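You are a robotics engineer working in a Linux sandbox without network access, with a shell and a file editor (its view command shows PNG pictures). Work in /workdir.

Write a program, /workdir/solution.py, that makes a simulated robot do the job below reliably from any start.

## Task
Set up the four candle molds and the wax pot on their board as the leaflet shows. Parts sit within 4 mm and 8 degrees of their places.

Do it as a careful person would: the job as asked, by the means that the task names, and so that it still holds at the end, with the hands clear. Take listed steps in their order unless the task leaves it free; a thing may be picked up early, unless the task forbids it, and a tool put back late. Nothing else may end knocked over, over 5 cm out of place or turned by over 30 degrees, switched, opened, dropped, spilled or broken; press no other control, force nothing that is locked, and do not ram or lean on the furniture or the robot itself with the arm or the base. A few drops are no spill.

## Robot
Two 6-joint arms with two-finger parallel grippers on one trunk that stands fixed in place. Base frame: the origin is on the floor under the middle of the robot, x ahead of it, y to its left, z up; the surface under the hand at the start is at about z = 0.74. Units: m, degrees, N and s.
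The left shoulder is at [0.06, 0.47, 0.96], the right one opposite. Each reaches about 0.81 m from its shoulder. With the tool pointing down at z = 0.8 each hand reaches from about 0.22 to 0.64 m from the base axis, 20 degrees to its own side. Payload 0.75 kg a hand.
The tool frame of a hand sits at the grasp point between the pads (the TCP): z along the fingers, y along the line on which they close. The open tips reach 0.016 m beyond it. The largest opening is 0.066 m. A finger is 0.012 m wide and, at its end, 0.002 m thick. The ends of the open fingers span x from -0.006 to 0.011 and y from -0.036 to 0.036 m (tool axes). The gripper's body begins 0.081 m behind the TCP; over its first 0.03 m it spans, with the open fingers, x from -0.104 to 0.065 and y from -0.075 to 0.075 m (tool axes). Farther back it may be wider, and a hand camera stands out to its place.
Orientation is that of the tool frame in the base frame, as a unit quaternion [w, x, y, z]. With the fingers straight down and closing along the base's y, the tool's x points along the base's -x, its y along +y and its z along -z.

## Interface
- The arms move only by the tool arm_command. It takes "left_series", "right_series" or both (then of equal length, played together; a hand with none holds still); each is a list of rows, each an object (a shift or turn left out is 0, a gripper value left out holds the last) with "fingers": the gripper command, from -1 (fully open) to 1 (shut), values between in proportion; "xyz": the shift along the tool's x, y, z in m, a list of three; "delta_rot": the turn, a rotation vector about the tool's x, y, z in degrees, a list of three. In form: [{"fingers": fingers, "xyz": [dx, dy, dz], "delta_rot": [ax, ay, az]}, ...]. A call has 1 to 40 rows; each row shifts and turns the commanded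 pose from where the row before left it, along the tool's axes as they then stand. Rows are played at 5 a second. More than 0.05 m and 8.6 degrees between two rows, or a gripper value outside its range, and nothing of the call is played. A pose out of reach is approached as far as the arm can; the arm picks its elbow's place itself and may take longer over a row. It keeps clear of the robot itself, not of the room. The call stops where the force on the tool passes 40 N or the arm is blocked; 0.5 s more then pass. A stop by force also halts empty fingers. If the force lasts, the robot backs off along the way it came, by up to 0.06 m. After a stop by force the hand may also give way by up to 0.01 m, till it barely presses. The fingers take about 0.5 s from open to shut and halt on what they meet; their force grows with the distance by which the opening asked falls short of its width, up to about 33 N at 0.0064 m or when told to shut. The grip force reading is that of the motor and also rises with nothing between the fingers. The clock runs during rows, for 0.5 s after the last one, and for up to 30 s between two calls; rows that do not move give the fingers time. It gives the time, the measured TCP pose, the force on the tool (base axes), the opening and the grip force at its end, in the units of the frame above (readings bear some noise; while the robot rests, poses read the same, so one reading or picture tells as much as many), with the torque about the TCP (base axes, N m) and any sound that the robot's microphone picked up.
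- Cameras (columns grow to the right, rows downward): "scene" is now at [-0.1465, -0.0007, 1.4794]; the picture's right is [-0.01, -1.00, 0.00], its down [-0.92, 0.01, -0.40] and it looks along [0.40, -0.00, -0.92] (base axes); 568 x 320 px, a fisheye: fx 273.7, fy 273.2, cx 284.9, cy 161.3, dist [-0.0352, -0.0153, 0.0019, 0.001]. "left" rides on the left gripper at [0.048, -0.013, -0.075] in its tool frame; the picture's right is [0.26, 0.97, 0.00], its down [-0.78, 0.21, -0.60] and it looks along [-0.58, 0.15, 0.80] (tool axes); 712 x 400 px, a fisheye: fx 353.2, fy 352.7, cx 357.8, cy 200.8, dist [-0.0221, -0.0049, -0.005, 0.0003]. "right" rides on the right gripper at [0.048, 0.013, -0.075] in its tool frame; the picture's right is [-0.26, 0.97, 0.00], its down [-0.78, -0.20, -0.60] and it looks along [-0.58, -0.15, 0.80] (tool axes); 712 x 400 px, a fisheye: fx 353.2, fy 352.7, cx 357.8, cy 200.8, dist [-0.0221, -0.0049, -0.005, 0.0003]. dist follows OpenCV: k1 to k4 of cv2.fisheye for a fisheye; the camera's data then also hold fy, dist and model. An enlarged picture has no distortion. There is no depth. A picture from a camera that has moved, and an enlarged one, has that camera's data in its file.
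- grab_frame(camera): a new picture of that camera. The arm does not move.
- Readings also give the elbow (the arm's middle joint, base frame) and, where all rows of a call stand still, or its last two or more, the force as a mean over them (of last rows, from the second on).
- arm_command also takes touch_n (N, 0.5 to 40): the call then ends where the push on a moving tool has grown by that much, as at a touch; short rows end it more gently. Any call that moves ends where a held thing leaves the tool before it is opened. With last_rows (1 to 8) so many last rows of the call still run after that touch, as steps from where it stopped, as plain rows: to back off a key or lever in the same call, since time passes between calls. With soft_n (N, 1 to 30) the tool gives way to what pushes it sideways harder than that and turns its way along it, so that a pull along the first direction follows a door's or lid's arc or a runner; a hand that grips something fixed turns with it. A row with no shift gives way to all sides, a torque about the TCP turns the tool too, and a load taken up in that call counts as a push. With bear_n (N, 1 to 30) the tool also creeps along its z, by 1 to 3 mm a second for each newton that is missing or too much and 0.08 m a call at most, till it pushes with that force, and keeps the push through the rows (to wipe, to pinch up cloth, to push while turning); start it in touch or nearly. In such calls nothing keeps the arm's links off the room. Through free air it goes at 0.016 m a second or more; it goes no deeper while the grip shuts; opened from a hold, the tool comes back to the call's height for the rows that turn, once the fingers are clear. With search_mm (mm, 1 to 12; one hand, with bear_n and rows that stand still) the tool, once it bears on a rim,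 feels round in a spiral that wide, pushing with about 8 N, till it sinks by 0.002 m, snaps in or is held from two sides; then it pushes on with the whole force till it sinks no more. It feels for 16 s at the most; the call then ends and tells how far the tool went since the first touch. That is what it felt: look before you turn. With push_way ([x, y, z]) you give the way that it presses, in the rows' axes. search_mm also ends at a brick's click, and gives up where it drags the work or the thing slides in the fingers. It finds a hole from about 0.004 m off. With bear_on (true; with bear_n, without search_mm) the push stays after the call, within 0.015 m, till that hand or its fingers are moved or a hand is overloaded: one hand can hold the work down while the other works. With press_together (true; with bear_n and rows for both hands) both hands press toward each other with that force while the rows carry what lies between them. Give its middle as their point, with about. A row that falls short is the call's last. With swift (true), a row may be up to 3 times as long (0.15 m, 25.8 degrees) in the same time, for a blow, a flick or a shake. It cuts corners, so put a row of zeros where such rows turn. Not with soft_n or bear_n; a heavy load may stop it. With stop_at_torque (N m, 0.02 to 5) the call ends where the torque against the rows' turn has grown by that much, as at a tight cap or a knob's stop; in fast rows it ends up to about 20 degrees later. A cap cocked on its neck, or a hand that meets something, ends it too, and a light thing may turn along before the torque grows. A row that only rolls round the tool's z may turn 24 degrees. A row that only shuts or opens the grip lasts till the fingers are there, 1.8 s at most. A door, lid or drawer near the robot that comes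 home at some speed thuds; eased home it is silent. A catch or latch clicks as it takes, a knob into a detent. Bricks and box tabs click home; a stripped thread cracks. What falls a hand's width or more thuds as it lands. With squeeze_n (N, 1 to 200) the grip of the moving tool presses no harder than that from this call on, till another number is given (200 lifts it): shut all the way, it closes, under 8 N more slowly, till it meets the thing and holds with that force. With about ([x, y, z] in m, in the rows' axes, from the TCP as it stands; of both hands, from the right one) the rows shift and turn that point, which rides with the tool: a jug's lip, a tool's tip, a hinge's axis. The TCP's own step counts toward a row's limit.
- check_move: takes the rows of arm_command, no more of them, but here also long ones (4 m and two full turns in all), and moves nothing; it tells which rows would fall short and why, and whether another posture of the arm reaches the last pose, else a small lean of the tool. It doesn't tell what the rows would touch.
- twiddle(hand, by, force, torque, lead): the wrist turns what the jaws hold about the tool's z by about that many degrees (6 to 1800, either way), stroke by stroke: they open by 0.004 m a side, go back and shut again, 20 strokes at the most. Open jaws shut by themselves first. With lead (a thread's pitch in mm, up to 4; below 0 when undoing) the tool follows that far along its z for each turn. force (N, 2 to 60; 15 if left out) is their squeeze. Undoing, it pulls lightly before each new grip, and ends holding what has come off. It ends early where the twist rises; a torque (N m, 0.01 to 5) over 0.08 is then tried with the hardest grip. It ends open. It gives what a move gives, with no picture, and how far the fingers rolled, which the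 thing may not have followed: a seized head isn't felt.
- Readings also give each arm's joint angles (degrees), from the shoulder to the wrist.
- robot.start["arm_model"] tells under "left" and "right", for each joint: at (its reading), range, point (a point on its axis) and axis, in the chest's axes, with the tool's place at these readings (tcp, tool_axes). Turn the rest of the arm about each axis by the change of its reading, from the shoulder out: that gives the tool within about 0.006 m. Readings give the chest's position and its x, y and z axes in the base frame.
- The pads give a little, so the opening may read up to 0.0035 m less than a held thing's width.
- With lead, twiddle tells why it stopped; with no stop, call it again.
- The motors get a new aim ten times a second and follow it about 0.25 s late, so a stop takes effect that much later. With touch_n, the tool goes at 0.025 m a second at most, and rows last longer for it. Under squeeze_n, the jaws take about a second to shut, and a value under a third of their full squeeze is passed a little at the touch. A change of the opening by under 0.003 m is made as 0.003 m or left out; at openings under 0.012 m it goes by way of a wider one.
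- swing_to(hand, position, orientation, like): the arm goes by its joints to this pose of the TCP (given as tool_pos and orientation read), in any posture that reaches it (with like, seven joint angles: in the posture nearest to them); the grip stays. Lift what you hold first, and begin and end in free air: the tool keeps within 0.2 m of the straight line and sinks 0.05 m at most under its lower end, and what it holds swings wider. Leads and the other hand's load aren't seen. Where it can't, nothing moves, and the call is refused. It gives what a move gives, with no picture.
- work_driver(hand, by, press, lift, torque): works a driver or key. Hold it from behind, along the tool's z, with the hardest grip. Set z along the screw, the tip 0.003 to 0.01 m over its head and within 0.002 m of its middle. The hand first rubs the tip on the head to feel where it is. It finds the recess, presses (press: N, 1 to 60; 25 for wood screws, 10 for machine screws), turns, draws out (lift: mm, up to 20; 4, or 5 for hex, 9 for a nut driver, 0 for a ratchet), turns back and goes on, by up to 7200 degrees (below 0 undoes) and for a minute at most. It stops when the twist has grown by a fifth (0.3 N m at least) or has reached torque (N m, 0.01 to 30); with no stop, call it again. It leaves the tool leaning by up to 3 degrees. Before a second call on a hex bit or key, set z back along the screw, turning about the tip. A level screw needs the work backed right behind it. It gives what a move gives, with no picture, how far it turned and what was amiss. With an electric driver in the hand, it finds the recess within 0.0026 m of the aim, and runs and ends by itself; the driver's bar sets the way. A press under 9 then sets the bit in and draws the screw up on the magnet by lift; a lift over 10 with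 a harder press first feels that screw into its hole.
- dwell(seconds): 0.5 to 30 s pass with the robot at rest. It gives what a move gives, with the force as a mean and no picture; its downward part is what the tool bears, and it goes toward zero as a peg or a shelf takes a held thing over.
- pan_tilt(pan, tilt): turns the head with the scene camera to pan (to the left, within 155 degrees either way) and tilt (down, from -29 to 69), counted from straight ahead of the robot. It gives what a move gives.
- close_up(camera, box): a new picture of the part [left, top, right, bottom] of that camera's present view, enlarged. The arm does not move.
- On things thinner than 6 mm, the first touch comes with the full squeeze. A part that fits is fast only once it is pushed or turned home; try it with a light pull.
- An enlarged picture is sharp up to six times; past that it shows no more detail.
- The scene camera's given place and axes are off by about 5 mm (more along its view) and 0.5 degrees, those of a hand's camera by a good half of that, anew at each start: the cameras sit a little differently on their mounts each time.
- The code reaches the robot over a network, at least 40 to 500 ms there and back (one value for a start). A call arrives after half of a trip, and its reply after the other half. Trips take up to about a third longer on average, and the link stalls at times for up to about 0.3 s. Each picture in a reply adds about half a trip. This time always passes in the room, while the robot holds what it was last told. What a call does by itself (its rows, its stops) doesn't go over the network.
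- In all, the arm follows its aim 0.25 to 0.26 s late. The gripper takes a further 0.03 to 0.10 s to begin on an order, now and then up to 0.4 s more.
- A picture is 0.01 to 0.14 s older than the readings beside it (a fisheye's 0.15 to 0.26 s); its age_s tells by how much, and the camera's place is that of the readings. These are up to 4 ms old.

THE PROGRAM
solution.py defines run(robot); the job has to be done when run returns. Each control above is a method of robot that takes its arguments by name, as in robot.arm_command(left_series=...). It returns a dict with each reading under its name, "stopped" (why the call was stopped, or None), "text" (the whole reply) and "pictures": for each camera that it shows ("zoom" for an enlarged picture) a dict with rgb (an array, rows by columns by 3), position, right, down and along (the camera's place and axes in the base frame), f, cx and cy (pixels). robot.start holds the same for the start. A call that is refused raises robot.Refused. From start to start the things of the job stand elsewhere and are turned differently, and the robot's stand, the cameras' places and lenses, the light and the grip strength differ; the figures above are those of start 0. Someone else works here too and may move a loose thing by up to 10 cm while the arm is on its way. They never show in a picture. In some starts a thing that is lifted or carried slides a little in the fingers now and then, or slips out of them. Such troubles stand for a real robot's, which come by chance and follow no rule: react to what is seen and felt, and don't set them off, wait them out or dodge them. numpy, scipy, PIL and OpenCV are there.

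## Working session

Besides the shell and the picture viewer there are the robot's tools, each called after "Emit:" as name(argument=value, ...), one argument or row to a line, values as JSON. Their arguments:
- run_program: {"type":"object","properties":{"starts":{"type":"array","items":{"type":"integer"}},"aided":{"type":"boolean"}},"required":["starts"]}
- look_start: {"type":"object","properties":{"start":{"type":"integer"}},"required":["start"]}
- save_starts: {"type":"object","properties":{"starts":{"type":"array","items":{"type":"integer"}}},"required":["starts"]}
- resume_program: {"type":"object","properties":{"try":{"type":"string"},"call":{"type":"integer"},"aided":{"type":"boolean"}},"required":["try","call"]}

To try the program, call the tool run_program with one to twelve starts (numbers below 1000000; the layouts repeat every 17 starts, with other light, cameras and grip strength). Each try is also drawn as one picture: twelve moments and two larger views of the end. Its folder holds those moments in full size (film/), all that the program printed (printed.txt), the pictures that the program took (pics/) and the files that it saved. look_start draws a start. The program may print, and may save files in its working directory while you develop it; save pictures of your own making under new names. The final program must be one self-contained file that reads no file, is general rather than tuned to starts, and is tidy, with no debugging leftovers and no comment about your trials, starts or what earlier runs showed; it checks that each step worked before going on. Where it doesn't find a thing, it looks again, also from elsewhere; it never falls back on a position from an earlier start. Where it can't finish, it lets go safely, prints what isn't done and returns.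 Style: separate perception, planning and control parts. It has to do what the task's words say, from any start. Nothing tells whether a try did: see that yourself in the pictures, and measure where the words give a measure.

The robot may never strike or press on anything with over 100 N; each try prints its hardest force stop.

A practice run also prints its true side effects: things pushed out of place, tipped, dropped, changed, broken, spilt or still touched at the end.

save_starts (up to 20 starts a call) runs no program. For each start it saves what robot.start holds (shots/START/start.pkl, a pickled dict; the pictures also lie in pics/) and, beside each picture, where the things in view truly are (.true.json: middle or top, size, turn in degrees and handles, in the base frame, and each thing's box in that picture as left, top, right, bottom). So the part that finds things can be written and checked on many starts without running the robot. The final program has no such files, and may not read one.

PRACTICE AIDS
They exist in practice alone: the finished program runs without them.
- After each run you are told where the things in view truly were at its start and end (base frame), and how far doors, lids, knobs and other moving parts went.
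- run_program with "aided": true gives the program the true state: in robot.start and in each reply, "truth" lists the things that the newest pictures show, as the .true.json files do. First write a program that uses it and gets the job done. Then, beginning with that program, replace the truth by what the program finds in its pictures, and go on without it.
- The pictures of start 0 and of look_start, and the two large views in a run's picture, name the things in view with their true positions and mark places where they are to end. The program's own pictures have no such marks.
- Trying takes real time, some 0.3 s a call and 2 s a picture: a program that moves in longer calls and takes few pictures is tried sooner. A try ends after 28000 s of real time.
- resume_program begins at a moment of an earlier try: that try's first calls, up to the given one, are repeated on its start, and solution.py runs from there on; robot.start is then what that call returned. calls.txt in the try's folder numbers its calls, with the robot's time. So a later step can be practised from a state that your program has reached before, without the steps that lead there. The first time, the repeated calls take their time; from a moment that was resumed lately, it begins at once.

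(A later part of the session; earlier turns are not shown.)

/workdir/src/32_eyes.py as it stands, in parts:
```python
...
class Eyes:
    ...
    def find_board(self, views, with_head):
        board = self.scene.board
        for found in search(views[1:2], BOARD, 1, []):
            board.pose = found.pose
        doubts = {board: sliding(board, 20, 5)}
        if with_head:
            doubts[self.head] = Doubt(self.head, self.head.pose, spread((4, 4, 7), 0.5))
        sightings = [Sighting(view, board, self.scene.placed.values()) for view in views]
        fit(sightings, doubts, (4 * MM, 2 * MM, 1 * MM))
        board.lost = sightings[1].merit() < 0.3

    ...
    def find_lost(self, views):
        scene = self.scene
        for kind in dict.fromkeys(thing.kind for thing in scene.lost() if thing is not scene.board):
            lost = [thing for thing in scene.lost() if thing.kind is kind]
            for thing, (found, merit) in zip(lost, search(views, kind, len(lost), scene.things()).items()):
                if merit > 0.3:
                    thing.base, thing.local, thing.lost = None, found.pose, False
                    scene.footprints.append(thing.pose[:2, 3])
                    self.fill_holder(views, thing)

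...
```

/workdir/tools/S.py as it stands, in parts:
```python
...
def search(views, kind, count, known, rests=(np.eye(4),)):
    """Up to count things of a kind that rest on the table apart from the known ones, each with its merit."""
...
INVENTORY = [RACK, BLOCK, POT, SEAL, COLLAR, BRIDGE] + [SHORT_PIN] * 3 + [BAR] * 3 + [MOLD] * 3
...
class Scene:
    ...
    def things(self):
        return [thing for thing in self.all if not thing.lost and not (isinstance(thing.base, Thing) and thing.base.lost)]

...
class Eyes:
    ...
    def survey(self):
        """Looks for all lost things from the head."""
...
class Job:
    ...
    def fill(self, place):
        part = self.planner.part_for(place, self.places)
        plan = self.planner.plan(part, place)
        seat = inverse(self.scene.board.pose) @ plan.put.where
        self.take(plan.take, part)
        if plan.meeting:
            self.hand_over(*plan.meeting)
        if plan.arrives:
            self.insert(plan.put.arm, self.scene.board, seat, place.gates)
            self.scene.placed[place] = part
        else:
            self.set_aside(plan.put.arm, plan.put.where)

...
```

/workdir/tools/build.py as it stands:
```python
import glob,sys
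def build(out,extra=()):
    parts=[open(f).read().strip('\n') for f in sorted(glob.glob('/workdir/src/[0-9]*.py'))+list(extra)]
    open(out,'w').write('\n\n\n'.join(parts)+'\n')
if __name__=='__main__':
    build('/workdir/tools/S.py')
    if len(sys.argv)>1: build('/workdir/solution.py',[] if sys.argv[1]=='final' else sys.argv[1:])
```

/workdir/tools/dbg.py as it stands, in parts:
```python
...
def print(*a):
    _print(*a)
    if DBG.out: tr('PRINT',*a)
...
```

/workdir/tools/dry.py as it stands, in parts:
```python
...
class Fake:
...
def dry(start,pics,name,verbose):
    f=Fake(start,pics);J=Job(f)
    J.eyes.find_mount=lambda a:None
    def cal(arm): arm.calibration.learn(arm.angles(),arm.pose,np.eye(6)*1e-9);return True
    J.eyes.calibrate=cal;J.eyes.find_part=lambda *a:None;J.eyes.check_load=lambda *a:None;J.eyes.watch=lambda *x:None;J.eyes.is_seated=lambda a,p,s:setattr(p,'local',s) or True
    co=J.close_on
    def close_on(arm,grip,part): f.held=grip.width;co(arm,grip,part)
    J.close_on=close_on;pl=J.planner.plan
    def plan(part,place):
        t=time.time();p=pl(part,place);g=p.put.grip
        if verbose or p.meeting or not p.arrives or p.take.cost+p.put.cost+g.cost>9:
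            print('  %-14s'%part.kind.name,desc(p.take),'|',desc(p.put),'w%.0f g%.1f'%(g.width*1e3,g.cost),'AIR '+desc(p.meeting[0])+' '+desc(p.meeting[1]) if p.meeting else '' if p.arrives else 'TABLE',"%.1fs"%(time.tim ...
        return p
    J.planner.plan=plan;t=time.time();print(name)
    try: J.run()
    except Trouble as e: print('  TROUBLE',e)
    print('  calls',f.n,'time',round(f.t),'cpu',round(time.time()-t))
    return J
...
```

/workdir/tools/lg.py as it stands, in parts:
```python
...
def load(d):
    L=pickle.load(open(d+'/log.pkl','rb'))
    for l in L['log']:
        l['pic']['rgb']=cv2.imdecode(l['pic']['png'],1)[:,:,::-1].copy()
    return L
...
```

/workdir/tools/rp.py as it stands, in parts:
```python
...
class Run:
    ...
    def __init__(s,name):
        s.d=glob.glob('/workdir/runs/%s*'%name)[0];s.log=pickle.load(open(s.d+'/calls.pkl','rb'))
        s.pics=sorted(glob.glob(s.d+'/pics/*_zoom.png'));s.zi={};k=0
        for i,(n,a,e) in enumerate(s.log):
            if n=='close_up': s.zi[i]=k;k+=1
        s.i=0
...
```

```bash
cd /workdir/tools; cat > sv2.py <<'EOF'
from dry import *
import S
for st in map(int,sys.argv[1:]):
    L=load('../runs/013_start%d'%st);f=Fake(L['start'],[l['pic'] for l in L['log'][:4]]);J=Job(f)
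    vs=[];fl=J.eyes.find_lost;J.eyes.find_lost=lambda v:(vs.extend(v),fl(v))
    J.eyes.survey()
    print(st,' '.join('%s%.2f'%(k.name[:2],max(search(vs,k,1,J.scene.things()).values(),default=0)) for k in dict.fromkeys(INVENTORY)))
EOF
export OMP_NUM_THREADS=1 OPENBLAS_NUM_THREADS=1; (python3 sv2.py 17 20 21 22 23 > /tmp/a.txt &) ; sed -i 's/    try: J.run()/    def rec(): raise Trouble("recover")\n    J.recover=rec\n    try: J.run()/' dry.py; python3 dry.py 0 17 20 21 22 23 24 25 26 28 29 2>&1 | cut -c1-150; cat /tmp/a.txt
```

```text
17
  wick bar       r ln35 e 93 c 2.0 | r ln35 e 34 c 7.7 w16 g0.0  0.1s
  calls 301 time 828 cpu 22
20
  wick bar       r ln 0 e 97 c 0.0 | r ln 0 e 75 c 0.0 w16 g0.0 TABLE 3.1s
  wick bar       r ln30 e 68 c 1.8 | r ln30 e 31 c 7.5 w16 g0.0  0.1s
  calls 309 time 860 cpu 24
21
  wide panel     l ln25 e 93 c 2.0 | r ln40 e 70 c 3.3 w4 g3.0 AIR l ln25 e 96 c 0.0 r ln40 e 53 c 0.0 1.0s
  wide panel     l ln25 e102 c 3.1 | r ln40 e 87 c 3.4 w4 g3.0 AIR l ln25 e 96 c 0.0 r ln40 e 53 c 0.0 1.2s
Setback: no hand can bring the narrow panel to its place
  TROUBLE recover
  calls 87 time 293 cpu 15
22
  calls 292 time 794 cpu 18
23
  votive mold    r ln 0 e105 c 0.0 | r ln 0 e 53 c 0.0 w45 g0.0 TABLE 1.3s
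  votive mold    r ln10 e 43 c 0.2 | r ln10 e 69 c 0.2 w45 g0.0 TABLE 0.2s
  wick bar       r ln 0 e 66 c 0.0 | r ln 0 e 53 c 0.0 w16 g0.0 TABLE 4.4s
  wick bar       r ln15 e 36 c 0.9 | r ln15 e 55 c 0.4 w58 g2.0 TABLE 3.6s
  wick bar       r ln 0 e 44 c 0.0 | r ln 0 e 53 c 0.0 w16 g0.0 TABLE 3.4s
  calls 359 time 1030 cpu 45
24
  narrow panel   l ln35 e110 c 5.9 | l ln35 e 48 c15.7 w4 g0.0  0.6s
  bridge         l ln25 e 73 c 4.6 | l ln25 e 36 c 6.1 w16 g0.0  0.6s
  short wick pin l ln35 e 59 c 2.4 | l ln35 e 32 c 6.7 w4 g0.0  0.2s
  calls 305 time 880 cpu 32
25
  calls 306 time 858 cpu 31
26
  calls 299 time 831 cpu 32
28
  wide panel     l ln50 e107 c 4.7 | r ln25 e 43 c 3.4 w59 g2.0 AIR l ln50 e 69 c 0.0 r ln25 e 79 c 0.0 0.9s
  wide panel     l ln30 e 72 c 1.5 | r ln40 e 35 c 4.0 w4 g3.0 AIR l ln30 e 87 c 0.0 r ln40 e 54 c 0.0 1.0s
  narrow panel   l ln40 e 58 c 4.1 | r ln25 e 51 c 5.4 w4 g0.0 AIR l ln40 e 53 c 0.0 r ln25 e 96 c 0.0 0.7s
  narrow panel   l ln50 e137 c 9.7 | r ln20 e 50 c 2.8 w4 g0.0 AIR l ln50 e 61 c 0.0 r ln20 e 57 c 0.0 0.9s
  collar         l ln 0 e 83 c 0.0 | l ln 0 e 86 c 0.0 w25 g0.0 TABLE 0.4s
  bridge         l ln10 e130 c 1.2 | l ln10 e 64 c 0.2 w16 g0.0 TABLE 2.1s
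  bridge         r ln23 e 61 c 0.9 | r ln23 e 31 c 9.4 w16 g7.6  2.5s
  long wick pin  l ln60 e101 c 6.0 | r ln30 e 56 c 3.2 w14 g0.0 AIR l ln60 e 66 c 0.0 r ln30 e 85 c 0.0 2.7s
  votive mold    r ln45 e 69 c 3.6 | r ln45 e 57 c 6.3 w45 g0.0  0.6s
  wick bar       r ln 0 e 71 c 0.0 | r ln 0 e 58 c 0.0 w16 g0.0 TABLE 1.6s
  wick bar       r ln25 e 93 c 4.6 | r ln25 e 36 c 5.6 w16 g0.0  0.0s
  wick bar       r ln35 e104 c 4.8 | r ln35 e 33 c 7.8 w16 g0.0  0.1s
  wax pot        r ln 0 e105 c 0.0 | r ln 0 e 79 c 0.0 w55 g0.0 TABLE 0.8s
  calls 435 time 1340 cpu 60
29
  calls 301 time 833 cpu 34
17 ra0.00 pi0.00 wa0.23 fl0.15 co0.00 br0.29 sh0.13 wi0.34 vo0.35
20 ra0.00 pi0.20 wa0.27 fl0.15 co0.00 br0.32 sh0.12 wi0.17 vo0.36
21 ra0.00 pi0.13 wa0.25 fl0.14 co0.00 br0.08 sh0.15 wi0.00 vo0.38
22 ra0.00 pi0.22 wa0.25 fl0.22 co0.00 br0.00 sh0.24 wi0.13 vo0.33
23 ra0.00 pi0.14 wa0.29 fl0.15 co0.13 br0.36 sh0.15 wi0.20 vo0.38
```

```bash
cd /workdir/tools; sed -i 's/if merit > 0.3:/if merit > 0.44:/; s/merit() < 0.3/merit() < 0.44/' ../src/32_eyes.py; python3 build.py dbg.py
```

```text
(no output)
```

Emit:
run_program(
  starts=[17,39,42,43],
  aided=true,
)

```text
start 17: the program ran to its end; ended at 1055 s after 524 calls; force stops 0; side effects: none; picture: runs/023_start17/film.png
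truly, at the start (base frame, m): mold board middle [0.508, 0.045, 0.757], turned -84.0 degrees; floor seal middle [0.369, 0.117, 0.748], turned -171.0 degrees; side panel middle [0.502, 0.432, 0.794], turned 2.0 degrees; side panel middle [0.503, 0.39, 0.794], turned 2.0 degrees; side panel middle [0.504, 0.348, 0.794], turned 2.0 degrees; side panel middle [0.506, 0.306, 0.794], turned 2.0 degrees; clamp collar middle [0.291, 0.22, 0.752], turned -100.0 degrees; long bridge middle [0.449, 0.535, 0.749], turned -179.0 degrees; long wick pin middle [0.291, 0.44, 0.801], turned -110.0 degrees; votive mold middle [0.384, -0.288, 0.765], turned 55.0 degrees; short wick pin middle [0.364, -0.109, 0.78], turned -2.0 degrees; wick bar middle [0.318, -0.229, 0.749], turned -96.0 degrees; votive mold middle [0.528, -0.323, 0.765], turned -150.0 degrees; short wick pin middle [0.289, -0.152, 0.78], turned -134.0 degrees; wick bar middle [0.425, -0.409, 0.749], turned -49.0 degrees; votive mold middle [0.489, -0.219, 0.765], turned 165.0 degrees
truly, at the end (base frame, m): mold board middle [0.508, 0.045, 0.757], turned -84.0 degrees; floor seal middle [0.493, 0.195, 0.776], turned -174.0 degrees; side panel middle [0.466, 0.192, 0.798], turned -84.0 degrees; side panel middle [0.491, 0.221, 0.798], turned 6.0 degrees; side panel middle [0.521, 0.197, 0.798], turned -85.0 degrees; side panel middle [0.496, 0.167, 0.798], turned 6.0 degrees; clamp collar middle [0.494, 0.194, 0.85], turned -84.0 degrees; long bridge middle [0.493, 0.195, 0.857], turned 96.0 degrees; long wick pin middle [0.493, 0.195, 0.831], turned -69.0 degrees; votive mold middle [0.509, 0.04, 0.773], turned 163.0 degrees; short wick pin middle [0.509, 0.039, 0.792], turned 4.0 degrees; wick bar middle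 [0.509, 0.04, 0.803], turned 6.0 degrees; votive mold middle [0.516, -0.028, 0.773], turned -24.0 degrees; short wick pin middle [0.516, -0.028, 0.792], turned -68.0 degrees; wick bar middle [0.517, -0.029, 0.803], turned -174.0 degrees; votive mold middle [0.503, 0.108, 0.773], turned -69.0 degrees
placed 18 calls 524 t 1055.3 cpu 114

start 39: the program ran to its end; ended at 1195 s after 595 calls; force stops 0; side effects: none; picture: runs/023_start39/film.png
truly, at the start (base frame, m): mold board middle [0.431, 0.0, 0.757], turned -91.0 degrees; floor seal middle [0.571, 0.205, 0.748], turned -72.0 degrees; side panel middle [0.451, 0.411, 0.794], turned -4.0 degrees; side panel middle [0.449, 0.369, 0.794], turned -4.0 degrees; side panel middle [0.446, 0.327, 0.794], turned -4.0 degrees; side panel middle [0.444, 0.285, 0.794], turned -4.0 degrees; clamp collar middle [0.317, 0.287, 0.752], turned -100.0 degrees; long bridge middle [0.305, 0.121, 0.749], turned -123.0 degrees; long wick pin middle [0.352, 0.393, 0.801], turned -89.0 degrees; votive mold middle [0.27, -0.285, 0.765], turned 8.0 degrees; short wick pin middle [0.328, -0.112, 0.78], turned 5.0 degrees; wick bar middle [0.279, -0.18, 0.749], turned 115.0 degrees; votive mold middle [0.532, -0.125, 0.765], turned -46.0 degrees; short wick pin middle [0.556, 0.023, 0.78], turned 165.0 degrees; wick bar middle [0.508, -0.401, 0.749], turned 70.0 degrees; votive mold middle [0.494, -0.496, 0.765], turned 72.0 degrees
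truly, at the end (base frame, m): mold board middle [0.431, 0.0, 0.757], turned -91.0 degrees; floor seal middle [0.434, 0.15, 0.776], turned -91.0 degrees; side panel middle [0.407, 0.15, 0.798], turned -91.0 degrees; side panel middle [0.461, 0.149, 0.798], turned -91.0 degrees; side panel middle [0.434, 0.122, 0.798], turned -1.0 degrees; clamp collar middle [0.434, 0.15, 0.85], turned -91.0 degrees; long bridge middle [0.434, 0.15, 0.857], turned -91.0 degrees; long wick pin middle [0.435, 0.151, 0.831], turned -106.0 degrees; votive mold middle [0.432, -0.007, 0.773], turned -101.0 degrees; short wick pin middle [0.432, -0.007, 0.792], turned 50.0 degrees; wick bar middle [0.434, 0.062, 0.803], turned -1.0 degrees; votive mold middle [0.433, 0.062, 0.773], turned -2.0 degrees; short wick pin middle [0.434, 0.062, 0.792], turned -106.0 degrees; wick bar middle [0.43, -0.074, 0.803], turned -1.0 degrees; votive mold middle [0.43, -0.074, 0.773], turned -169.0 degrees; short wick pin middle [0.43, -0.074, 0.792], turned 168.0 degrees
Setback: the right arm was stopped: stopped in row 7 (right hand): the held thing left the tool; the commanded pose is now the measured one
placed 18 calls 595 t 1195.1 cpu 120

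start 42: the program ran to its end; ended at 1039 s after 512 calls; force stops 0; side effects: none; picture: runs/023_start42/film.png
truly, at the start (base frame, m): mold board middle [0.49, 0.05, 0.757], turned -90.0 degrees; floor seal middle [0.347, 0.145, 0.748], turned -109.0 degrees; side panel middle [0.475, 0.457, 0.794], turned 23.0 degrees; side panel middle [0.491, 0.418, 0.794], turned 23.0 degrees; side panel middle [0.508, 0.379, 0.794], turned 23.0 degrees; side panel middle [0.524, 0.341, 0.794], turned 23.0 degrees; clamp collar middle [0.351, 0.249, 0.752], turned -127.0 degrees; long bridge middle [0.381, 0.355, 0.749], turned -109.0 degrees; long wick pin middle [0.377, 0.468, 0.801], turned -121.0 degrees; votive mold middle [0.411, -0.313, 0.765], turned -160.0 degrees; short wick pin middle [0.37, 0.016, 0.78], turned -51.0 degrees; wick bar middle [0.353, -0.176, 0.749], turned -4.0 degrees; votive mold middle [0.455, -0.402, 0.765], turned -123.0 degrees; short wick pin middle [0.599, 0.237, 0.78], turned -38.0 degrees; wick bar middle [0.442, -0.229, 0.749], turned -109.0 degrees; votive mold middle [0.509, -0.241, 0.765], turned 85.0 degrees
truly, at the end (base frame, m): mold board middle [0.49, 0.05, 0.757], turned -90.0 degrees; floor seal middle [0.49, 0.2, 0.776], turned 0.0 degrees; side panel middle [0.463, 0.2, 0.798], turned -90.0 degrees; side panel middle [0.491, 0.227, 0.798], turned 0.0 degrees; side panel middle [0.517, 0.2, 0.798], turned -90.0 degrees; side panel middle [0.491, 0.172, 0.798], turned 0.0 degrees; clamp collar middle [0.49, 0.199, 0.85], turned -90.0 degrees; long bridge middle [0.49, 0.2, 0.857], turned -90.0 degrees; long wick pin middle [0.49, 0.2, 0.831], turned 60.0 degrees; votive mold middle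 [0.49, 0.044, 0.773], turned -56.0 degrees; short wick pin middle [0.491, 0.044, 0.792], turned -37.0 degrees; wick bar middle [0.49, 0.044, 0.803], turned -180.0 degrees; votive mold middle [0.491, -0.023, 0.773], turned 12.0 degrees; short wick pin middle [0.491, 0.113, 0.792], turned 8.0 degrees; wick bar middle [0.492, -0.022, 0.803], turned 0.0 degrees; votive mold middle [0.49, 0.113, 0.773], turned -170.0 degrees
placed 18 calls 512 t 1039.5 cpu 114

start 43: the program ran to its end; ended at 1060 s after 500 calls; force stops 0; side effects: none; picture: runs/023_start43/film.png
truly, at the start (base frame, m): mold board middle [0.44, -0.05, 0.757], turned -90.0 degrees; floor seal middle [0.305, 0.043, 0.748], turned -55.0 degrees; side panel middle [0.476, 0.326, 0.794], turned 30.0 degrees; side panel middle [0.497, 0.29, 0.794], turned 30.0 degrees; side panel middle [0.518, 0.253, 0.794], turned 30.0 degrees; side panel middle [0.539, 0.217, 0.794], turned 30.0 degrees; clamp collar middle [0.331, 0.135, 0.752], turned -100.0 degrees; long bridge middle [0.318, 0.229, 0.749], turned 20.0 degrees; long wick pin middle [0.378, 0.318, 0.801], turned -73.0 degrees; votive mold middle [0.348, -0.125, 0.765], turned -177.0 degrees; short wick pin middle [0.55, 0.092, 0.78], turned 138.0 degrees; wick bar middle [0.419, -0.337, 0.749], turned 109.0 degrees; votive mold middle [0.515, -0.37, 0.765], turned 36.0 degrees; short wick pin middle [0.284, -0.194, 0.78], turned -27.0 degrees; wick bar middle [0.584, -0.254, 0.749], turned -24.0 degrees; votive mold middle [0.32, -0.306, 0.765], turned -81.0 degrees
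truly, at the end (base frame, m): mold board middle [0.44, -0.05, 0.757], turned -90.0 degrees; floor seal middle [0.44, 0.1, 0.776], turned 0.0 degrees; side panel middle [0.413, 0.1, 0.798], turned -90.0 degrees; side panel middle [0.44, 0.127, 0.798], turned 0.0 degrees; side panel middle [0.467, 0.1, 0.798], turned -90.0 degrees; side panel middle [0.44, 0.073, 0.798], turned 0.0 degrees; clamp collar middle [0.441, 0.1, 0.85], turned -90.0 degrees; long bridge middle [0.441, 0.1, 0.857], turned -90.0 degrees; long wick pin middle [0.441, 0.101, 0.831], turned 165.0 degrees; votive mold middle [0.44, 0.013, 0.773], turned -74.0 degrees; short wick pin middle [0.441, 0.014, 0.792], turned -176.0 degrees; wick bar middle [0.442, -0.054, 0.803], turned 0.0 degrees; votive mold middle [0.44, -0.123, 0.773], turned 51.0 degrees; short wick pin middle [0.442, -0.055, 0.792], turned -134.0 degrees; wick bar middle [0.442, 0.014, 0.803], turned 1.0 degrees; votive mold middle [0.441, -0.055, 0.773], turned 9.0 degrees
placed 18 calls 500 t 1060.2 cpu 113
```

View /workdir/runs/023_start39/film.png

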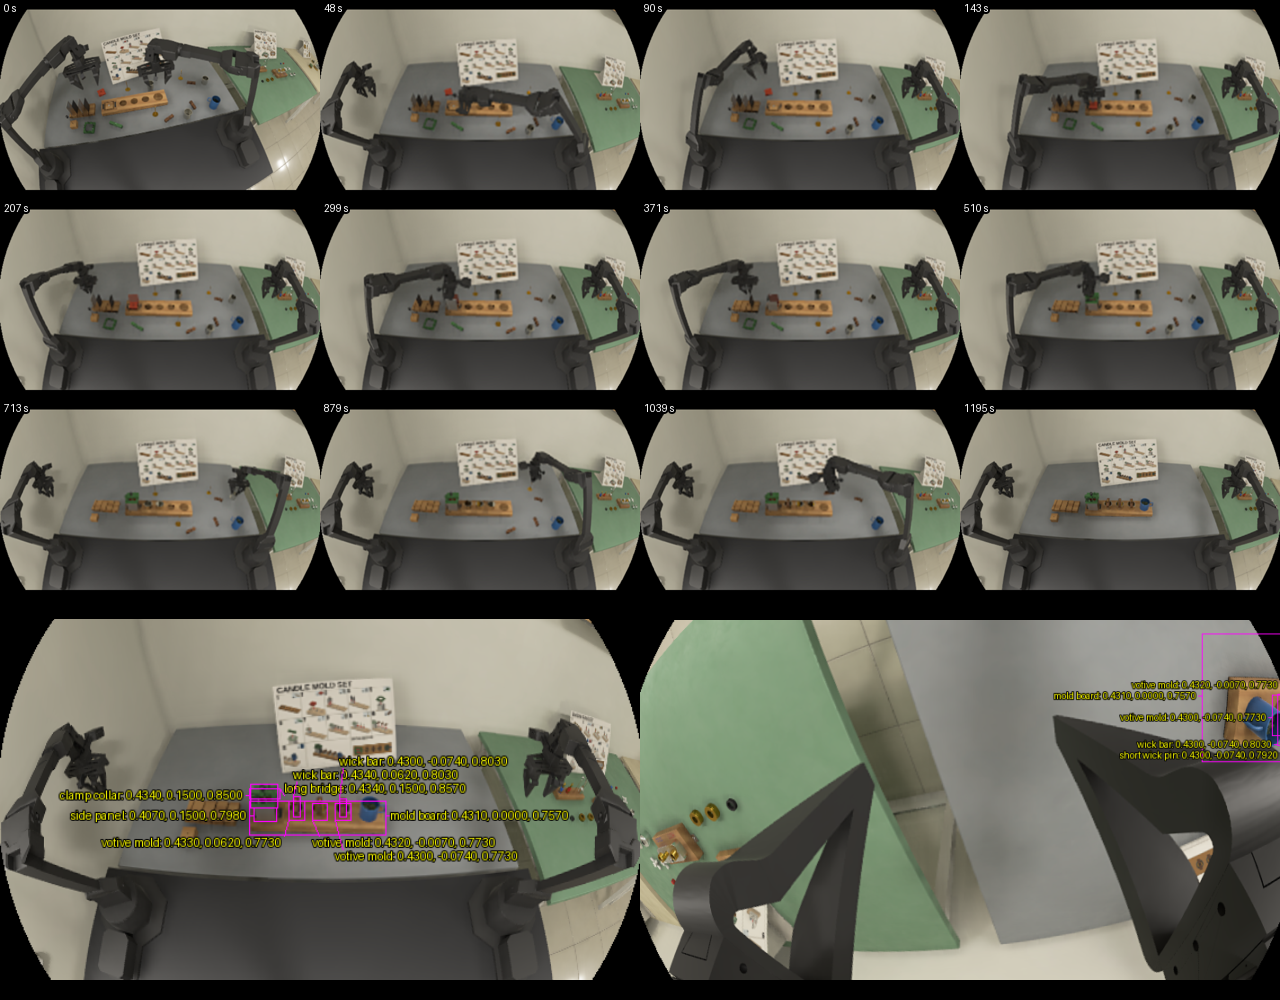

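```bash
cd /workdir/runs; cut -c1-190 023_start17/trace.txt | sed -n '22,175p' | grep -v "settle n0"
```

```text
   6   11.4    floor seal LOST
   6   11.4    collar LOST
   6   11.4    bridge LOST
   6   11.4    short wick pin LOST
   6   11.4    short wick pin LOST
   6   11.4    short wick pin LOST
   6   11.4    wick bar LOST
   6   11.4    wick bar LOST
   6   11.4    wick bar LOST
   6   11.4    votive mold LOST
   6   11.4    votive mold LOST
   6   11.4    votive mold LOST
   6   11.4 FIND_MOUNT r b0.99/171 0.2s 
  11   12.9    board (511.2 44.3 740.0)(-84.0 0.0) ERR (-0.0 -0.0 -3.6) yaw 0.0 tilt 0.0/0
  11   12.9    rack (503.4 367.8 740.0)(1.7 0.0) 
  11   12.9    pin block (292.8 438.0 740.0)(69.7 0.0) 
  11   12.9    wax pot (403.9 -492.5 740.0)(-158.3 0.0) 
  11   12.9    floor seal (370.9 115.8 740.0)(9.3 0.0) ERR (0.4 -1.4 -0.5) yaw 0.3 tilt 0.0/0
  11   12.9    collar (293.1 218.5 740.0)(79.8 0.0) ERR (0.7 -1.3 -0.3) yaw -0.2 tilt 0.0/0
  11   12.9    bridge (449.2 533.4 740.0)(-178.8 0.0) ERR (0.5 -3.3 -0.0) yaw 0.2 tilt 0.0/0
  11   12.9    short wick pin (292.5 -153.8 740.0)(0.0 0.0) ERR (1.2 0.3 -0.5) yaw 0.0 tilt 0.0/0
  11   12.9    short wick pin (367.5 -110.3 740.0)(-0.0 0.0) ERR (0.7 0.3 -0.5) yaw 0.0 tilt 0.0/0
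  11   12.9    short wick pin (376.0 17.3 740.0)(0.0 0.0) 
  11   12.9    wick bar (322.0 -229.9 740.0)(84.1 0.0) ERR (0.4 0.9 0.0) yaw 0.1 tilt 0.0/0
  11   12.9    wick bar (271.3 0.1 740.0)(120.0 0.0) 
  11   12.9    wick bar (429.8 -410.1 740.0)(131.2 0.0) ERR (0.6 1.8 0.0) yaw 0.2 tilt 0.0/0
  11   12.9    votive mold (493.0 -219.6 740.0)(0.0 0.0) ERR (-0.0 1.0 0.2) yaw 0.0 tilt 0.0/0
  11   12.9    votive mold (388.1 -289.7 740.0)(-0.0 0.0) ERR (1.1 1.0 0.2) yaw 0.0 tilt 0.0/0
  11   12.9    votive mold (532.1 -323.7 740.0)(-0.0 0.0) ERR (0.1 1.1 0.2) yaw 0.0 tilt 0.0/0
  11   12.9    narrow panel (502.8 388.8 744.0)(1.7 0.0) ERR (0.1 -3.6 -0.0) yaw -0.3 tilt 0.0/0
  11   12.9    narrow panel (505.3 304.8 744.0)(1.7 0.0) ERR (0.1 -4.1 -0.0) yaw -0.3 tilt 0.0/0
  11   12.9    wide panel (501.6 430.7 744.0)(1.7 0.0) ERR (0.1 -3.9 -0.0) yaw -0.3 tilt 0.0/0
  11   12.9    wide panel (504.1 346.8 744.0)(1.7 0.0) ERR (0.2 -3.3 -0.0) yaw -0.3 tilt 0.0/0
  11   12.9    long wick pin (292.8 438.0 744.0)(69.7 0.0) ERR (1.2 -1.7 -0.5) yaw 0.0 tilt 0.0/1
  11   12.9 SURVEY 12.6s
  13   34.1 CALIBRATE r b1.00/421(0.0 0.0 0.0) dT(-1.9 -0.7 6.3)3.8 0.5s 
  15   40.6 CALIBRATE r b0.96/421(0.0 0.0 0.0) dT(0.3 -3.6 -0.3)0.1 0.4s 
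  17   48.8 CALIBRATE r b0.89/420(0.0 0.0 0.0) dT(1.2 0.7 0.3)0.3 0.5s 
  19   55.5 CALIBRATE r b0.94/420(0.0 0.0 0.0) dT(-0.2 -1.0 0.2)0.1 0.5s 
  21   62.3 CALIBRATE r b1.00/416(0.0 0.0 0.0) dT(0.3 0.3 -0.1)0.1 0.5s 
  24   74.2 CALIBRATE l b0.98/421(0.0 0.0 0.0) dT(0.8 -1.6 -1.7)3.7 0.5s 
  26   79.1 CALIBRATE l b0.96/421(0.0 0.0 0.0) dT(-1.2 -2.3 4.4)0.9 0.5s 
  28   87.6 CALIBRATE l b0.86/421(0.0 0.0 0.0) dT(0.0 0.9 -0.5)0.2 0.4s 
  30   91.4 CALIBRATE l b0.94/421(0.0 0.0 0.0) dT(0.4 -0.2 0.2)0.1 0.5s 
  33  103.7 CALIBRATE l b0.80/420(0.0 0.0 0.0) dT(1.2 0.2 0.1)0.1 0.4s 
  33  103.7 fill floor seal (-150.0 0.0 28.0)
  33  103.7   take l lean0 c0.0 w49 q[ 50  40  88  -2  52 -27]
  34  105.3     set_fingers 63.2 -> 63.0 g0.0 F[0 0 0]
  37  116.7     FIND_PART l | floor  0.80/385 @(-85.4 -131.8 0.4)(-0.0 -0.0 3.3) ERR (0.8 -1.1 -0.1) yaw 0.3 tilt 0.0/0 0.3s 
  38  118.7     settle n1 off(0.5 0.1 0.1) 0.1 F[ 0 -1  0]
  41  123.3     settle n2 off(0.7 -0.1 -0.1) 0.2 F[ 1  0 -1]
  42  124.8     set_fingers 0.0 -> 46.0 g32.8 F[-1  0  0]
  44  127.4     CHECK_LOAD l L0.76/316 dh(0.4 -0.1 0.1)(-0.1 -0.4 0.1) @(-85.5 -131.5 35.6)(-0.4 0.1 3.6) ERR (0.6 -0.8 0.1) yaw 0.6 tilt 0.4/0 0.8s 
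  44  127.4   insert l lean0 c0.0 w49 q[ 34  45  73  -2  62 -47]
  45  133.0     pass_gate (6.0)
  46  133.0       WATCH l L0.76/315 dh(-0.0 -0.0 0.0)(0.0 -0.0 -0.0) @(-150.5 -1.8 47.8)(-0.0 0.1 -0.1) ERR (0.4 -0.6 -0.7) yaw -0.1 tilt 0.1/0 b1.00/416(0.2 -0.1 0.2) 0.9s 
  47  135.5       settle n1 off(-0.1 -0.9 0.6) 0.3 F[ 2 -1 -2]
  48  135.5       WATCH l L0.77/315 dh(0.0 0.0 -0.0)(-0.0 -0.0 -0.0) @(-149.4 0.0 37.6)(-0.2 -0.0 0.2) ERR (0.3 -0.6 -0.9) yaw 0.2 tilt 0.2/0 b0.98/414(-0.1 -0.4 -0.1) 0.9s 
  49  138.0       settle n1 off(-0.1 0.2 -1.1) 0.1 F[ 1 -1 -2]
  51  141.0       lower n2 to -2.5 off(0.6 -0.2 -0.1) @(-149.8 0.6 27.9)(-0.2 -0.0 0.2) F[-2  2  1] 
  52  142.0     set_fingers 63.2 -> 63.0 g0.0 F[-1  1  0]
  54  144.2     IS_SEATED l b0.99/420(0.0 0.2 0.1) | floor  0.67/385 @(-149.6 0.2 28.1)(0.0 0.0 0.2) ERR (0.0 -1.4 -0.4) yaw 0.2 tilt 0.0/0 0.6s True
  54  144.2 fill wide panel (-150.0 27.3 8.0)
  54  144.2   take l lean0 c0.0 w4 q[16 30 89 -2 61 22]
  55  146.4     set_fingers 18.0 -> 17.5 g0.0 F[ 5 -2  0]
  57  152.4     FIND_PART l r0.57/279(-0.8 1.2 -0.4) | wide p 0.77/220 @(-302.9 27.0 3.4)(0.0 0.0 86.1) ERR (-1.2 -0.7 -0.6) yaw 0.1 tilt 0.0/0 0.5s 
  58  154.7     settle n1 off(-0.0 -0.0 0.7) 0.1 F[ 0  0 -1]
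  61  159.5     settle n2 off(-0.1 0.4 0.2) 0.2 F[ 1  0 -2]
  62  160.5     set_fingers 0.0 -> 3.0 g32.4 F[ 1 -1  0]
  64  163.2     CHECK_LOAD l L0.90/202 dh(0.1 -0.3 0.0)(-0.2 0.0 -0.2) @(-304.4 27.0 37.4)(-0.1 0.1 86.2) ERR (-0.6 0.2 -0.6) yaw 0.2 tilt 0.1/0 0.8s 
  64  163.2   insert l lean0 c0.0 w4 q[ 32  44  62  -2  74 -49]
  66  175.2     pass_gate (36.0)
  67  175.2       WATCH l L0.91/231 dh(-0.1 0.2 -0.0)(0.2 -0.0 0.1) @(-151.8 27.5 57.3)(-0.1 -0.0 0.2) ERR (0.0 -0.5 -0.7) yaw 0.2 tilt 0.1/0 b0.93/316(-0.0 -0.4 -0.0) | floor  0.76/391 @(-1
  69  179.4       settle n2 off(-1.0 0.7 -0.7) 0.2 F[-3  2 -2]
  70  179.4       WATCH l L0.87/231 dh(-0.0 0.1 -0.0)(0.1 0.0 0.0) @(-150.0 26.5 46.4)(-0.0 0.1 0.0) ERR (-0.2 -1.3 -0.6) yaw 0.0 tilt 0.1/0 b0.94/303(0.3 0.4 -0.1) | floor  0.69/350 @(-149.
  72  183.5       settle n2 off(0.5 -0.6 -0.4) 0.2 F[-2  1 -2]
  74  186.9       lower n2 to 23.0 off(-0.5 0.7 21.3) @(-150.4 27.0 29.3)(0.1 0.2 0.0) F[-2  1 -2] 
  74  186.9     pass_gate (20.0)
  75  186.9       WATCH l b0.92/286(-0.5 0.0 0.2) 0.2s 
  78  191.5       settle n3 off(-0.4 0.3 -0.0) 0.2 F[ 0  0 -1]
  81  196.5       lower n3 to -2.5 off(1.3 -0.2 -0.9) @(-149.7 28.6 7.1)(0.1 -0.2 0.2) F[2 0 2] 
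  82  197.5     set_fingers 18.0 -> 18.0 g0.0 F[ 3 -2  1]
  84  199.7     IS_SEATED l b0.91/255(-0.4 0.5 -0.2) | wide p 0.79/214 @(-149.9 27.5 8.0)(0.2 0.2 0.1) ERR (0.1 -1.2 0.0) yaw 0.1 tilt 0.3/0 0.4s True
  84  199.7 fill wide panel (-150.0 -27.3 8.0)
  84  199.7   take l lean0 c0.0 w4 q[ 6 27 94 -2 59 12]
  86  205.4     FIND_PART l r0.72/302(0.9 0.1 -0.0) | wide p 0.80/218 @(-386.1 33.7 3.4)(-0.1 0.0 86.0) ERR (-0.7 -0.8 -0.6) yaw -0.0 tilt 0.1/0 0.4s 
  87  207.6     settle n1 off(0.1 -0.4 -0.3) 0.1 F[ 0 -1 -1]
  89  210.6     set_fingers 0.0 -> 3.0 g32.5 F[3 0 1]
  91  213.2     CHECK_LOAD l L0.86/200 dh(-0.0 0.1 0.0)(-0.0 0.1 -0.0) @(-386.1 32.5 37.1)(-0.1 0.2 85.7) ERR (-0.5 -0.8 -0.9) yaw 0.7 tilt 0.2/0 0.9s 
  91  213.2   insert l lean0 c0.0 w4 q[ 35  35  79  -2  67 -45]
  93  225.1     pass_gate (36.0)
  94  225.1       WATCH l L0.91/199 dh(-0.1 -0.1 -0.0)(-0.0 -0.0 0.0) @(-151.8 -29.4 57.5)(-0.0 0.1 0.2) ERR (-0.1 -2.0 -0.5) yaw 0.2 tilt 0.1/0 b0.99/281(1.4 -0.7 0.1) | floor  0.71/263 @(-
  95  227.7       settle n1 off(-0.2 0.5 0.6) 0.2 F[-3  1 -2]
  96  227.7       WATCH l L0.89/199 dh(-0.1 -0.1 -0.0)(-0.0 0.1 0.0) @(-150.0 -26.7 47.6)(0.2 0.0 0.1) ERR (0.7 -1.3 -0.4) yaw 0.1 tilt 0.2/0 b0.95/306(-0.6 0.4 -0.0) | floor  0.70/258 @(-14
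  98  232.4       lower n2 to 23.0 off(0.8 -0.8 23.5) @(-148.9 -26.4 31.5)(-0.2 -0.1 0.1) F[ 0  0 -2] 
  98  232.4     pass_gate (20.0)
  99  232.4       WATCH l b0.91/292(-0.0 -0.2 -0.1) 0.2s 
 103  238.3       settle n4 off(-0.7 0.0 -0.3) 0.2 F[-1  1 -2]
 106  243.3       lower n3 to -2.5 off(0.4 -0.7 -0.6) @(-149.3 -27.0 7.4)(-0.2 -0.1 -0.1) F[-2  1 -1] 
 107  244.3     set_fingers 18.0 -> 18.0 g0.0 F[ 0 -1  0]
 109  246.5     IS_SEATED l b0.99/306(0.4 -0.2 0.1) | wide p 0.78/217 @(-149.7 -27.4 8.0)(0.1 0.4 0.0) ERR (-0.0 -0.6 0.0) yaw 0.0 tilt 0.4/0 0.5s True
 109  246.5 fill narrow panel (-122.7 0.0 8.0)
 109  246.5   take l lean0 c0.0 w4 q[21 32 85 -2 63 27]
 111  252.2     FIND_PART l r0.73/393(-0.6 -0.3 0.1) | narrow 0.72/193 @(-261.1 23.1 3.3)(-0.0 0.0 -93.9) ERR (-1.3 -2.2 -0.7) yaw 0.1 tilt 0.0/0 0.4s 
 112  254.4     settle n1 off(-0.2 -0.4 0.2) 0.1 F[-2  0  0]
 116  260.4     settle n3 off(0.3 -0.1 0.0) 0.3 F[ 4 -1  0]
 117  261.4     set_fingers 0.0 -> 3.0 g33.5 F[ 3 -2  0]
 119  264.1     CHECK_LOAD l L0.92/244 dh(-0.1 -0.1 0.1)(0.0 -0.0 -0.1) @(-261.9 24.1 36.7)(0.0 -0.0 -93.8) ERR (-1.1 -1.3 -0.3) yaw 0.2 tilt 0.0/0 0.5s 
 119  264.1   insert l lean0 c0.0 w4 q[35 43 64 -3 73 45]
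 120  270.8     pass_gate (100.0)
 121  270.8       WATCH l L0.93/244 dh(0.3 0.2 -0.0)(0.1 -0.0 -0.0) @(-122.6 1.1 120.1)(-0.1 0.1 -90.0) ERR (-0.2 -0.7 0.1) yaw 0.0 tilt 0.1/0 b0.89/421(-0.7 0.9 -0.1) | wide p 0.76/281 @(-1
 122  273.3       settle n1 off(1.1 -0.3 -0.9) 0.1 F[ 0  1 -2]
 123  273.3       WATCH l L0.93/244 dh(-0.2 -0.1 -0.0)(-0.1 0.1 -0.1) @(-122.5 1.3 110.2)(-0.0 -0.1 -90.1) ERR (0.0 -0.6 -0.8) yaw -0.1 tilt 0.1/0 b0.90/421(0.5 -0.1 -0.2) | wide p 0.75/261 
 125  277.4       settle n2 off(0.5 0.1 0.1) 0.1 F[ 0  1 -1]
 131  287.8       lower n6 to 39.0 off(-0.5 0.0 38.3) @(-122.6 -0.0 46.3)(-0.1 0.1 -90.0) F[ 1 -2  0] 
 131  287.8     pass_gate (36.0)
 132  287.8       WATCH l b0.99/349(-0.1 -0.5 0.3) | floor  0.87/113 @(-150.3 0.9 28.3)(-0.2 0.1 -0.1) ERR (-0.7 -0.8 -0.2) yaw -0.1 tilt 0.2/0 0.2s 
 133  289.5       settle n1 off(-0.4 0.1 -0.8) 0.1 F[-1  0 -2]
 135  292.7       lower n2 to 23.0 off(-0.2 -0.3 22.5) @(-122.7 0.7 30.5)(0.1 0.1 -90.0) F[ 5 -4 -1] 
 135  292.7     pass_gate (20.0)
 136  292.7       WATCH l b1.00/307(-0.2 0.2 0.1) 0.2s 
 140  298.6       settle n4 off(0.4 0.0 -1.1) 0.1 F[ 3 -2 -1]
 143  303.6       lower n3 to -2.5 off(0.5 0.5 -0.7) @(-123.2 0.6 7.3)(-0.0 -0.1 -90.1) F[-1  2  0] 
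 144  304.6     set_fingers 18.0 -> 18.0 g0.1 F[ 2 -1  0]
 146  306.8     IS_SEATED l b1.00/232(-0.3 0.2 -0.3) | narrow 0.81/167 @(-122.4 0.0 8.0)(1.5 0.2 -89.9) ERR (0.5 -0.5 -0.0) yaw 0.1 tilt 1.5/2 0.4s True
 146  306.8 fill narrow panel (-177.3 0.0 8.0)
 146  306.8   take l lean0 c0.0 w4 q[11 28 92 -2 60 17]
 148  310.9     FIND_PART l r0.73/420(-1.2 0.6 -0.1) | narrow 0.70/198 @(-344.9 28.7 3.3)(0.1 0.0 -93.9) ERR (-1.2 -2.4 -0.7) yaw 0.1 tilt 0.1/0 0.4s 
 149  313.0     settle n1 off(0.3 1.1 0.3) 0.5 F[ 1  0 -1]
 153  319.2     settle n3 off(-0.2 0.8 -0.3) 0.1 F[0 0 0]
 154  320.2     set_fingers 0.0 -> 3.0 g33.0 F[0 0 0]
 156  322.8     CHECK_LOAD l L0.88/242 dh(-1.0 0.3 0.1)(0.3 0.1 0.0) @(-344.4 29.9 37.3)(-0.3 0.0 -94.0) ERR (-0.2 -2.2 -0.7) yaw 0.0 tilt 0.3/0 0.8s 
 156  322.8   insert l lean0 c0.0 w4 q[31 36 77 -3 67 40]
 157  330.1     pass_gate (100.0)
 158  330.1       WATCH l L0.91/243 dh(0.0 -0.3 0.0)(-0.2 0.0 -0.1) @(-177.8 0.1 121.1)(0.4 0.0 -89.9) ERR (0.3 -1.5 -0.9) yaw 0.1 tilt 0.4/0 b0.89/166(0.2 0.3 -0.0) | wide p 0.99/162 @(-149
 160  334.3       settle n2 off(-0.9 0.1 -0.7) 0.3 F[-1  1 -3]
 161  334.3       WATCH l L0.92/243 dh(0.0 0.1 0.0)(0.1 0.0 0.0) @(-177.5 -0.4 110.2)(-0.0 0.2 -89.9) ERR (0.4 -0.8 -0.8) yaw 0.1 tilt 0.2/0 b0.86/146(-0.0 -0.2 0.1) | wide p 1.00/156 @(-149
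 163  338.2       settle n2 off(0.3 0.6 -0.4) 0.2 F[ 4 -2  0]
 169  348.9       lower n6 to 39.0 off(0.0 -0.2 39.5) @(-177.0 0.4 47.5)(-0.1 -0.1 -90.1) F[-1  0 -2] 
 169  348.9     pass_gate (36.0)
 170  348.9       WATCH l b1.00/89(-0.2 0.2 -0.1) | floor  0.68/165 @(-150.2 0.7 28.3)(-0.0 -0.0 0.2) ERR (0.5 -0.0 -0.2) yaw 0.2 tilt 0.0/0 0.3s 
 171  350.8       settle n1 off(0.0 0.3 -1.0) 0.1 F[ 2 -2 -1]
 173  354.1       lower n2 to 23.0 off(-0.8 0.2 23.3) @(-177.8 -0.1 31.3)(0.0 0.0 -90.0) F[ 0 -1 -1] 
 173  354.1     pass_gate (20.0)
 174  354.1       WATCH l b1.00/72(0.5 -0.4 0.1) 0.1s 
 177  358.6       settle n3 off(0.6 0.2 -1.5) 0.1 F[ 5 -4 -1]
 180  363.7       lower n3 to -2.5 off(-0.0 0.1 -0.6) @(-177.4 -0.0 7.4)(-0.0 -0.0 -90.0) F[-3  1 -1] 
 181  364.9     set_fingers 18.0 -> 18.0 g0.0 F[ 3 -2 -1]
 183  367.1     IS_SEATED l b1.00/94(-0.2 0.4 0.1) | narrow 0.86/144 @(-177.0 0.2 8.0)(-0.0 0.4 -89.9) ERR (-0.2 -0.9 0.0) yaw 0.1 tilt 0.4/0 0.5s True
 183  367.1 fill collar (-150.0 0.0 98.0)
 183  367.1   take l lean5 c0.1 w25 q[ 44  27 112   1  45  34]
 184  368.7     set_fingers 39.0 -> 39.0 g0.1 F[ 1 -1 -1]
```

```bash
cd /workdir/tools; cat > st.py <<'EOF'
import sys,glob,re,numpy as np
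# st.py run-prefix : one line per run with notable events
for d in sorted(glob.glob('/workdir/runs/%s*'%sys.argv[1])):
    out=[];part='';gate='';tries=0;lo={}
    L=open(d+'/trace.txt').read().split('\n')
    for l in L:
        m=re.match(r'\s*(\d+)\s+[\d.]+\s+(\S+)\s*(.*)',l)
        if not m:
            if l and not l.startswith(' '): out.append(l[:110])
            continue
        n,w,r=m.groups()
        if w=='fill': part=r.split(' (')[0]
        if w=='pass_gate': gate=r;tries=0
        if w=='lower':
            tries+=1
            if tries>1: out.append('%s:%s%s#%d'%(n,part,gate,tries))
            f=np.abs(np.array(re.search(r'F\[(.*?)\]',r).group(1).split(),float)).max()
            if f>11: out.append('%s:%s F%d'%(n,part,f))
        if w in('PRINT',) and not r.startswith(('placed','Placed','EXC')): out.append('%s:%s %s'%(n,part,r.replace('; the commanded pose is now the measured one','')[:100]))
        if w=='SOUND': out.append('%s:%s %s'%(n,part,r[:60]))
        if w in('hand_over','set_aside'): out.append('%s:%s %s'%(n,part,w))
        if w in('WATCH','CHECK_LOAD','FIND_PART','IS_SEATED'):
            for k,s in re.findall(r'(?:\b([Lbrp])|\| \S+ \S*\s*)(\d\.\d\d)/\d\d',r):
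                key=w[:2]+k+('.'+part[:8] if k in('','L') else '')
                if float(s)<lo.get(key,(9,))[0]: lo[key]=(float(s),n)
            m=re.search(r'dh\((.*?)\)\((.*?)\)',r)
            if m:
                a,b=[np.array(x.split(),float) for x in m.groups()]
                if np.abs(a).max()>2 or np.abs(b).max()>3: out.append('%s:%s dh%s%s'%(n,part,a,b))
    print(d.split('/')[-1],'; '.join(out))
    print('    low:',' '.join('%s=%.2f@%s'%(k,*v) for k,v in sorted(lo.items(),key=lambda x:x[1])[:6] if v[0]<0.6))
EOF
python3 st.py 023; grep -n -B6 -A8 "PRINT Setback" ../runs/023_start39/trace.txt | cut -c1-200
```

```text
023_start17 272:votive mold dh[1.5 0.5 4.8][ 0.6 -2.  -0.1]; 309:votive mold(20.0)#2; 390:short wick pin dh[0.3 0.  2.4][-0.  -0.3 -0. ]; 459:wick bar(38.0)#2; 495:wick bar(4.0)#2; 501:wick bar(4.0)#3; 515:wax pot dh[ 0.5  0.3 -6.6][ 0.2 -0.7  0.1]
    low: WA.collar=0.00@194 ISb=0.28@204 FIr=0.57@57
023_start39 116:wide panel(20.0)#2; 123:wide panel(20.0)#3; 131:wide panel(20.0)#4; 137:wide panel(20.0)#5; 143:wide panel(20.0)#6; 251:bridge dh[-0.8  0.3  0.1][0.7 3.8 0.1]; 254:bridge(13.0)#2; 321:votive mold Setback: the right arm was stopped: stopped in row 7 (right hand): the held thing left the tool; 478:wick bar(38.0)#2; 489:wick bar(38.0)#3; 498:wick bar(4.0)#2; 505:wick bar(4.0)#3; 532:wick bar(38.0)#2
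    low: WA.collar=0.15@223 WA.narrow p=0.56@199
023_start42 389:short wick pin(46.0)#2; 453:wick bar(38.0)#2; 461:wick bar(4.0)#2
    low: ISb=0.00@248 WAb=0.37@239 FIr=0.55@141
023_start43 422:wick bar(4.0)#2
    low: FIr=0.57@58
264- 313  623.2   take r lean10 c0.2 w45 q[ 41  16 128   2  45  -3]
265- 315  629.5     FIND_PART r | votive 1.00/177 @(286.9 -157.1 0.5)(0.0 0.0 135.9) ERR (-0.9 -1.1 0.7) yaw 0.0 tilt 0.0/0 0.2s 
266- 318  634.6     settle n3 off(1.1 0.6 0.5) 0.4 F[ 2  2 -2]
267- 319  636.7     settle n0 off(0.5 0.6 0.2) 0.3 F[-1 -1  1]
268- 320  638.3     set_fingers 0.0 -> 44.3 g21.3 F[ 0  0 -1]
269- 321  640.8     STOPPED stopped in row 7 (right hand): the held thing left the tool; the commanded pose is now the measured one
270: 321  640.8 PRINT Setback: the right arm was stopped: stopped in row 7 (right hand): the held thing left the tool; the commanded pose is now the measured one
271- 321  640.8 recover 
272- 327  648.2      votive mold (281.1 -286.8 740.0)(0.0 0.0) ERR (0.0 -1.5 0.2) yaw 0.0 tilt 0.0/0
273- 327  648.2   SURVEY 1.9s
274- 327  648.2 fill votive mold (6.0 0.0 8.0)
275- 327  648.2   take r lean10 c0.2 w45 q[ 38  16 128   1  45  -6]
276- 328  652.8     set_fingers 59.0 -> 59.4 g0.2 F[-1  0  0]
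277- 330  657.5     FIND_PART r | votive 0.98/177 @(298.2 -146.2 0.4)(0.0 0.0 135.9) ERR (-1.3 -1.4 0.6) yaw 0.0 tilt 0.0/0 0.2s 
278- 331  659.7     settle n1 off(1.2 -0.1 0.6) 0.2 F[ 1  0 -2]
```

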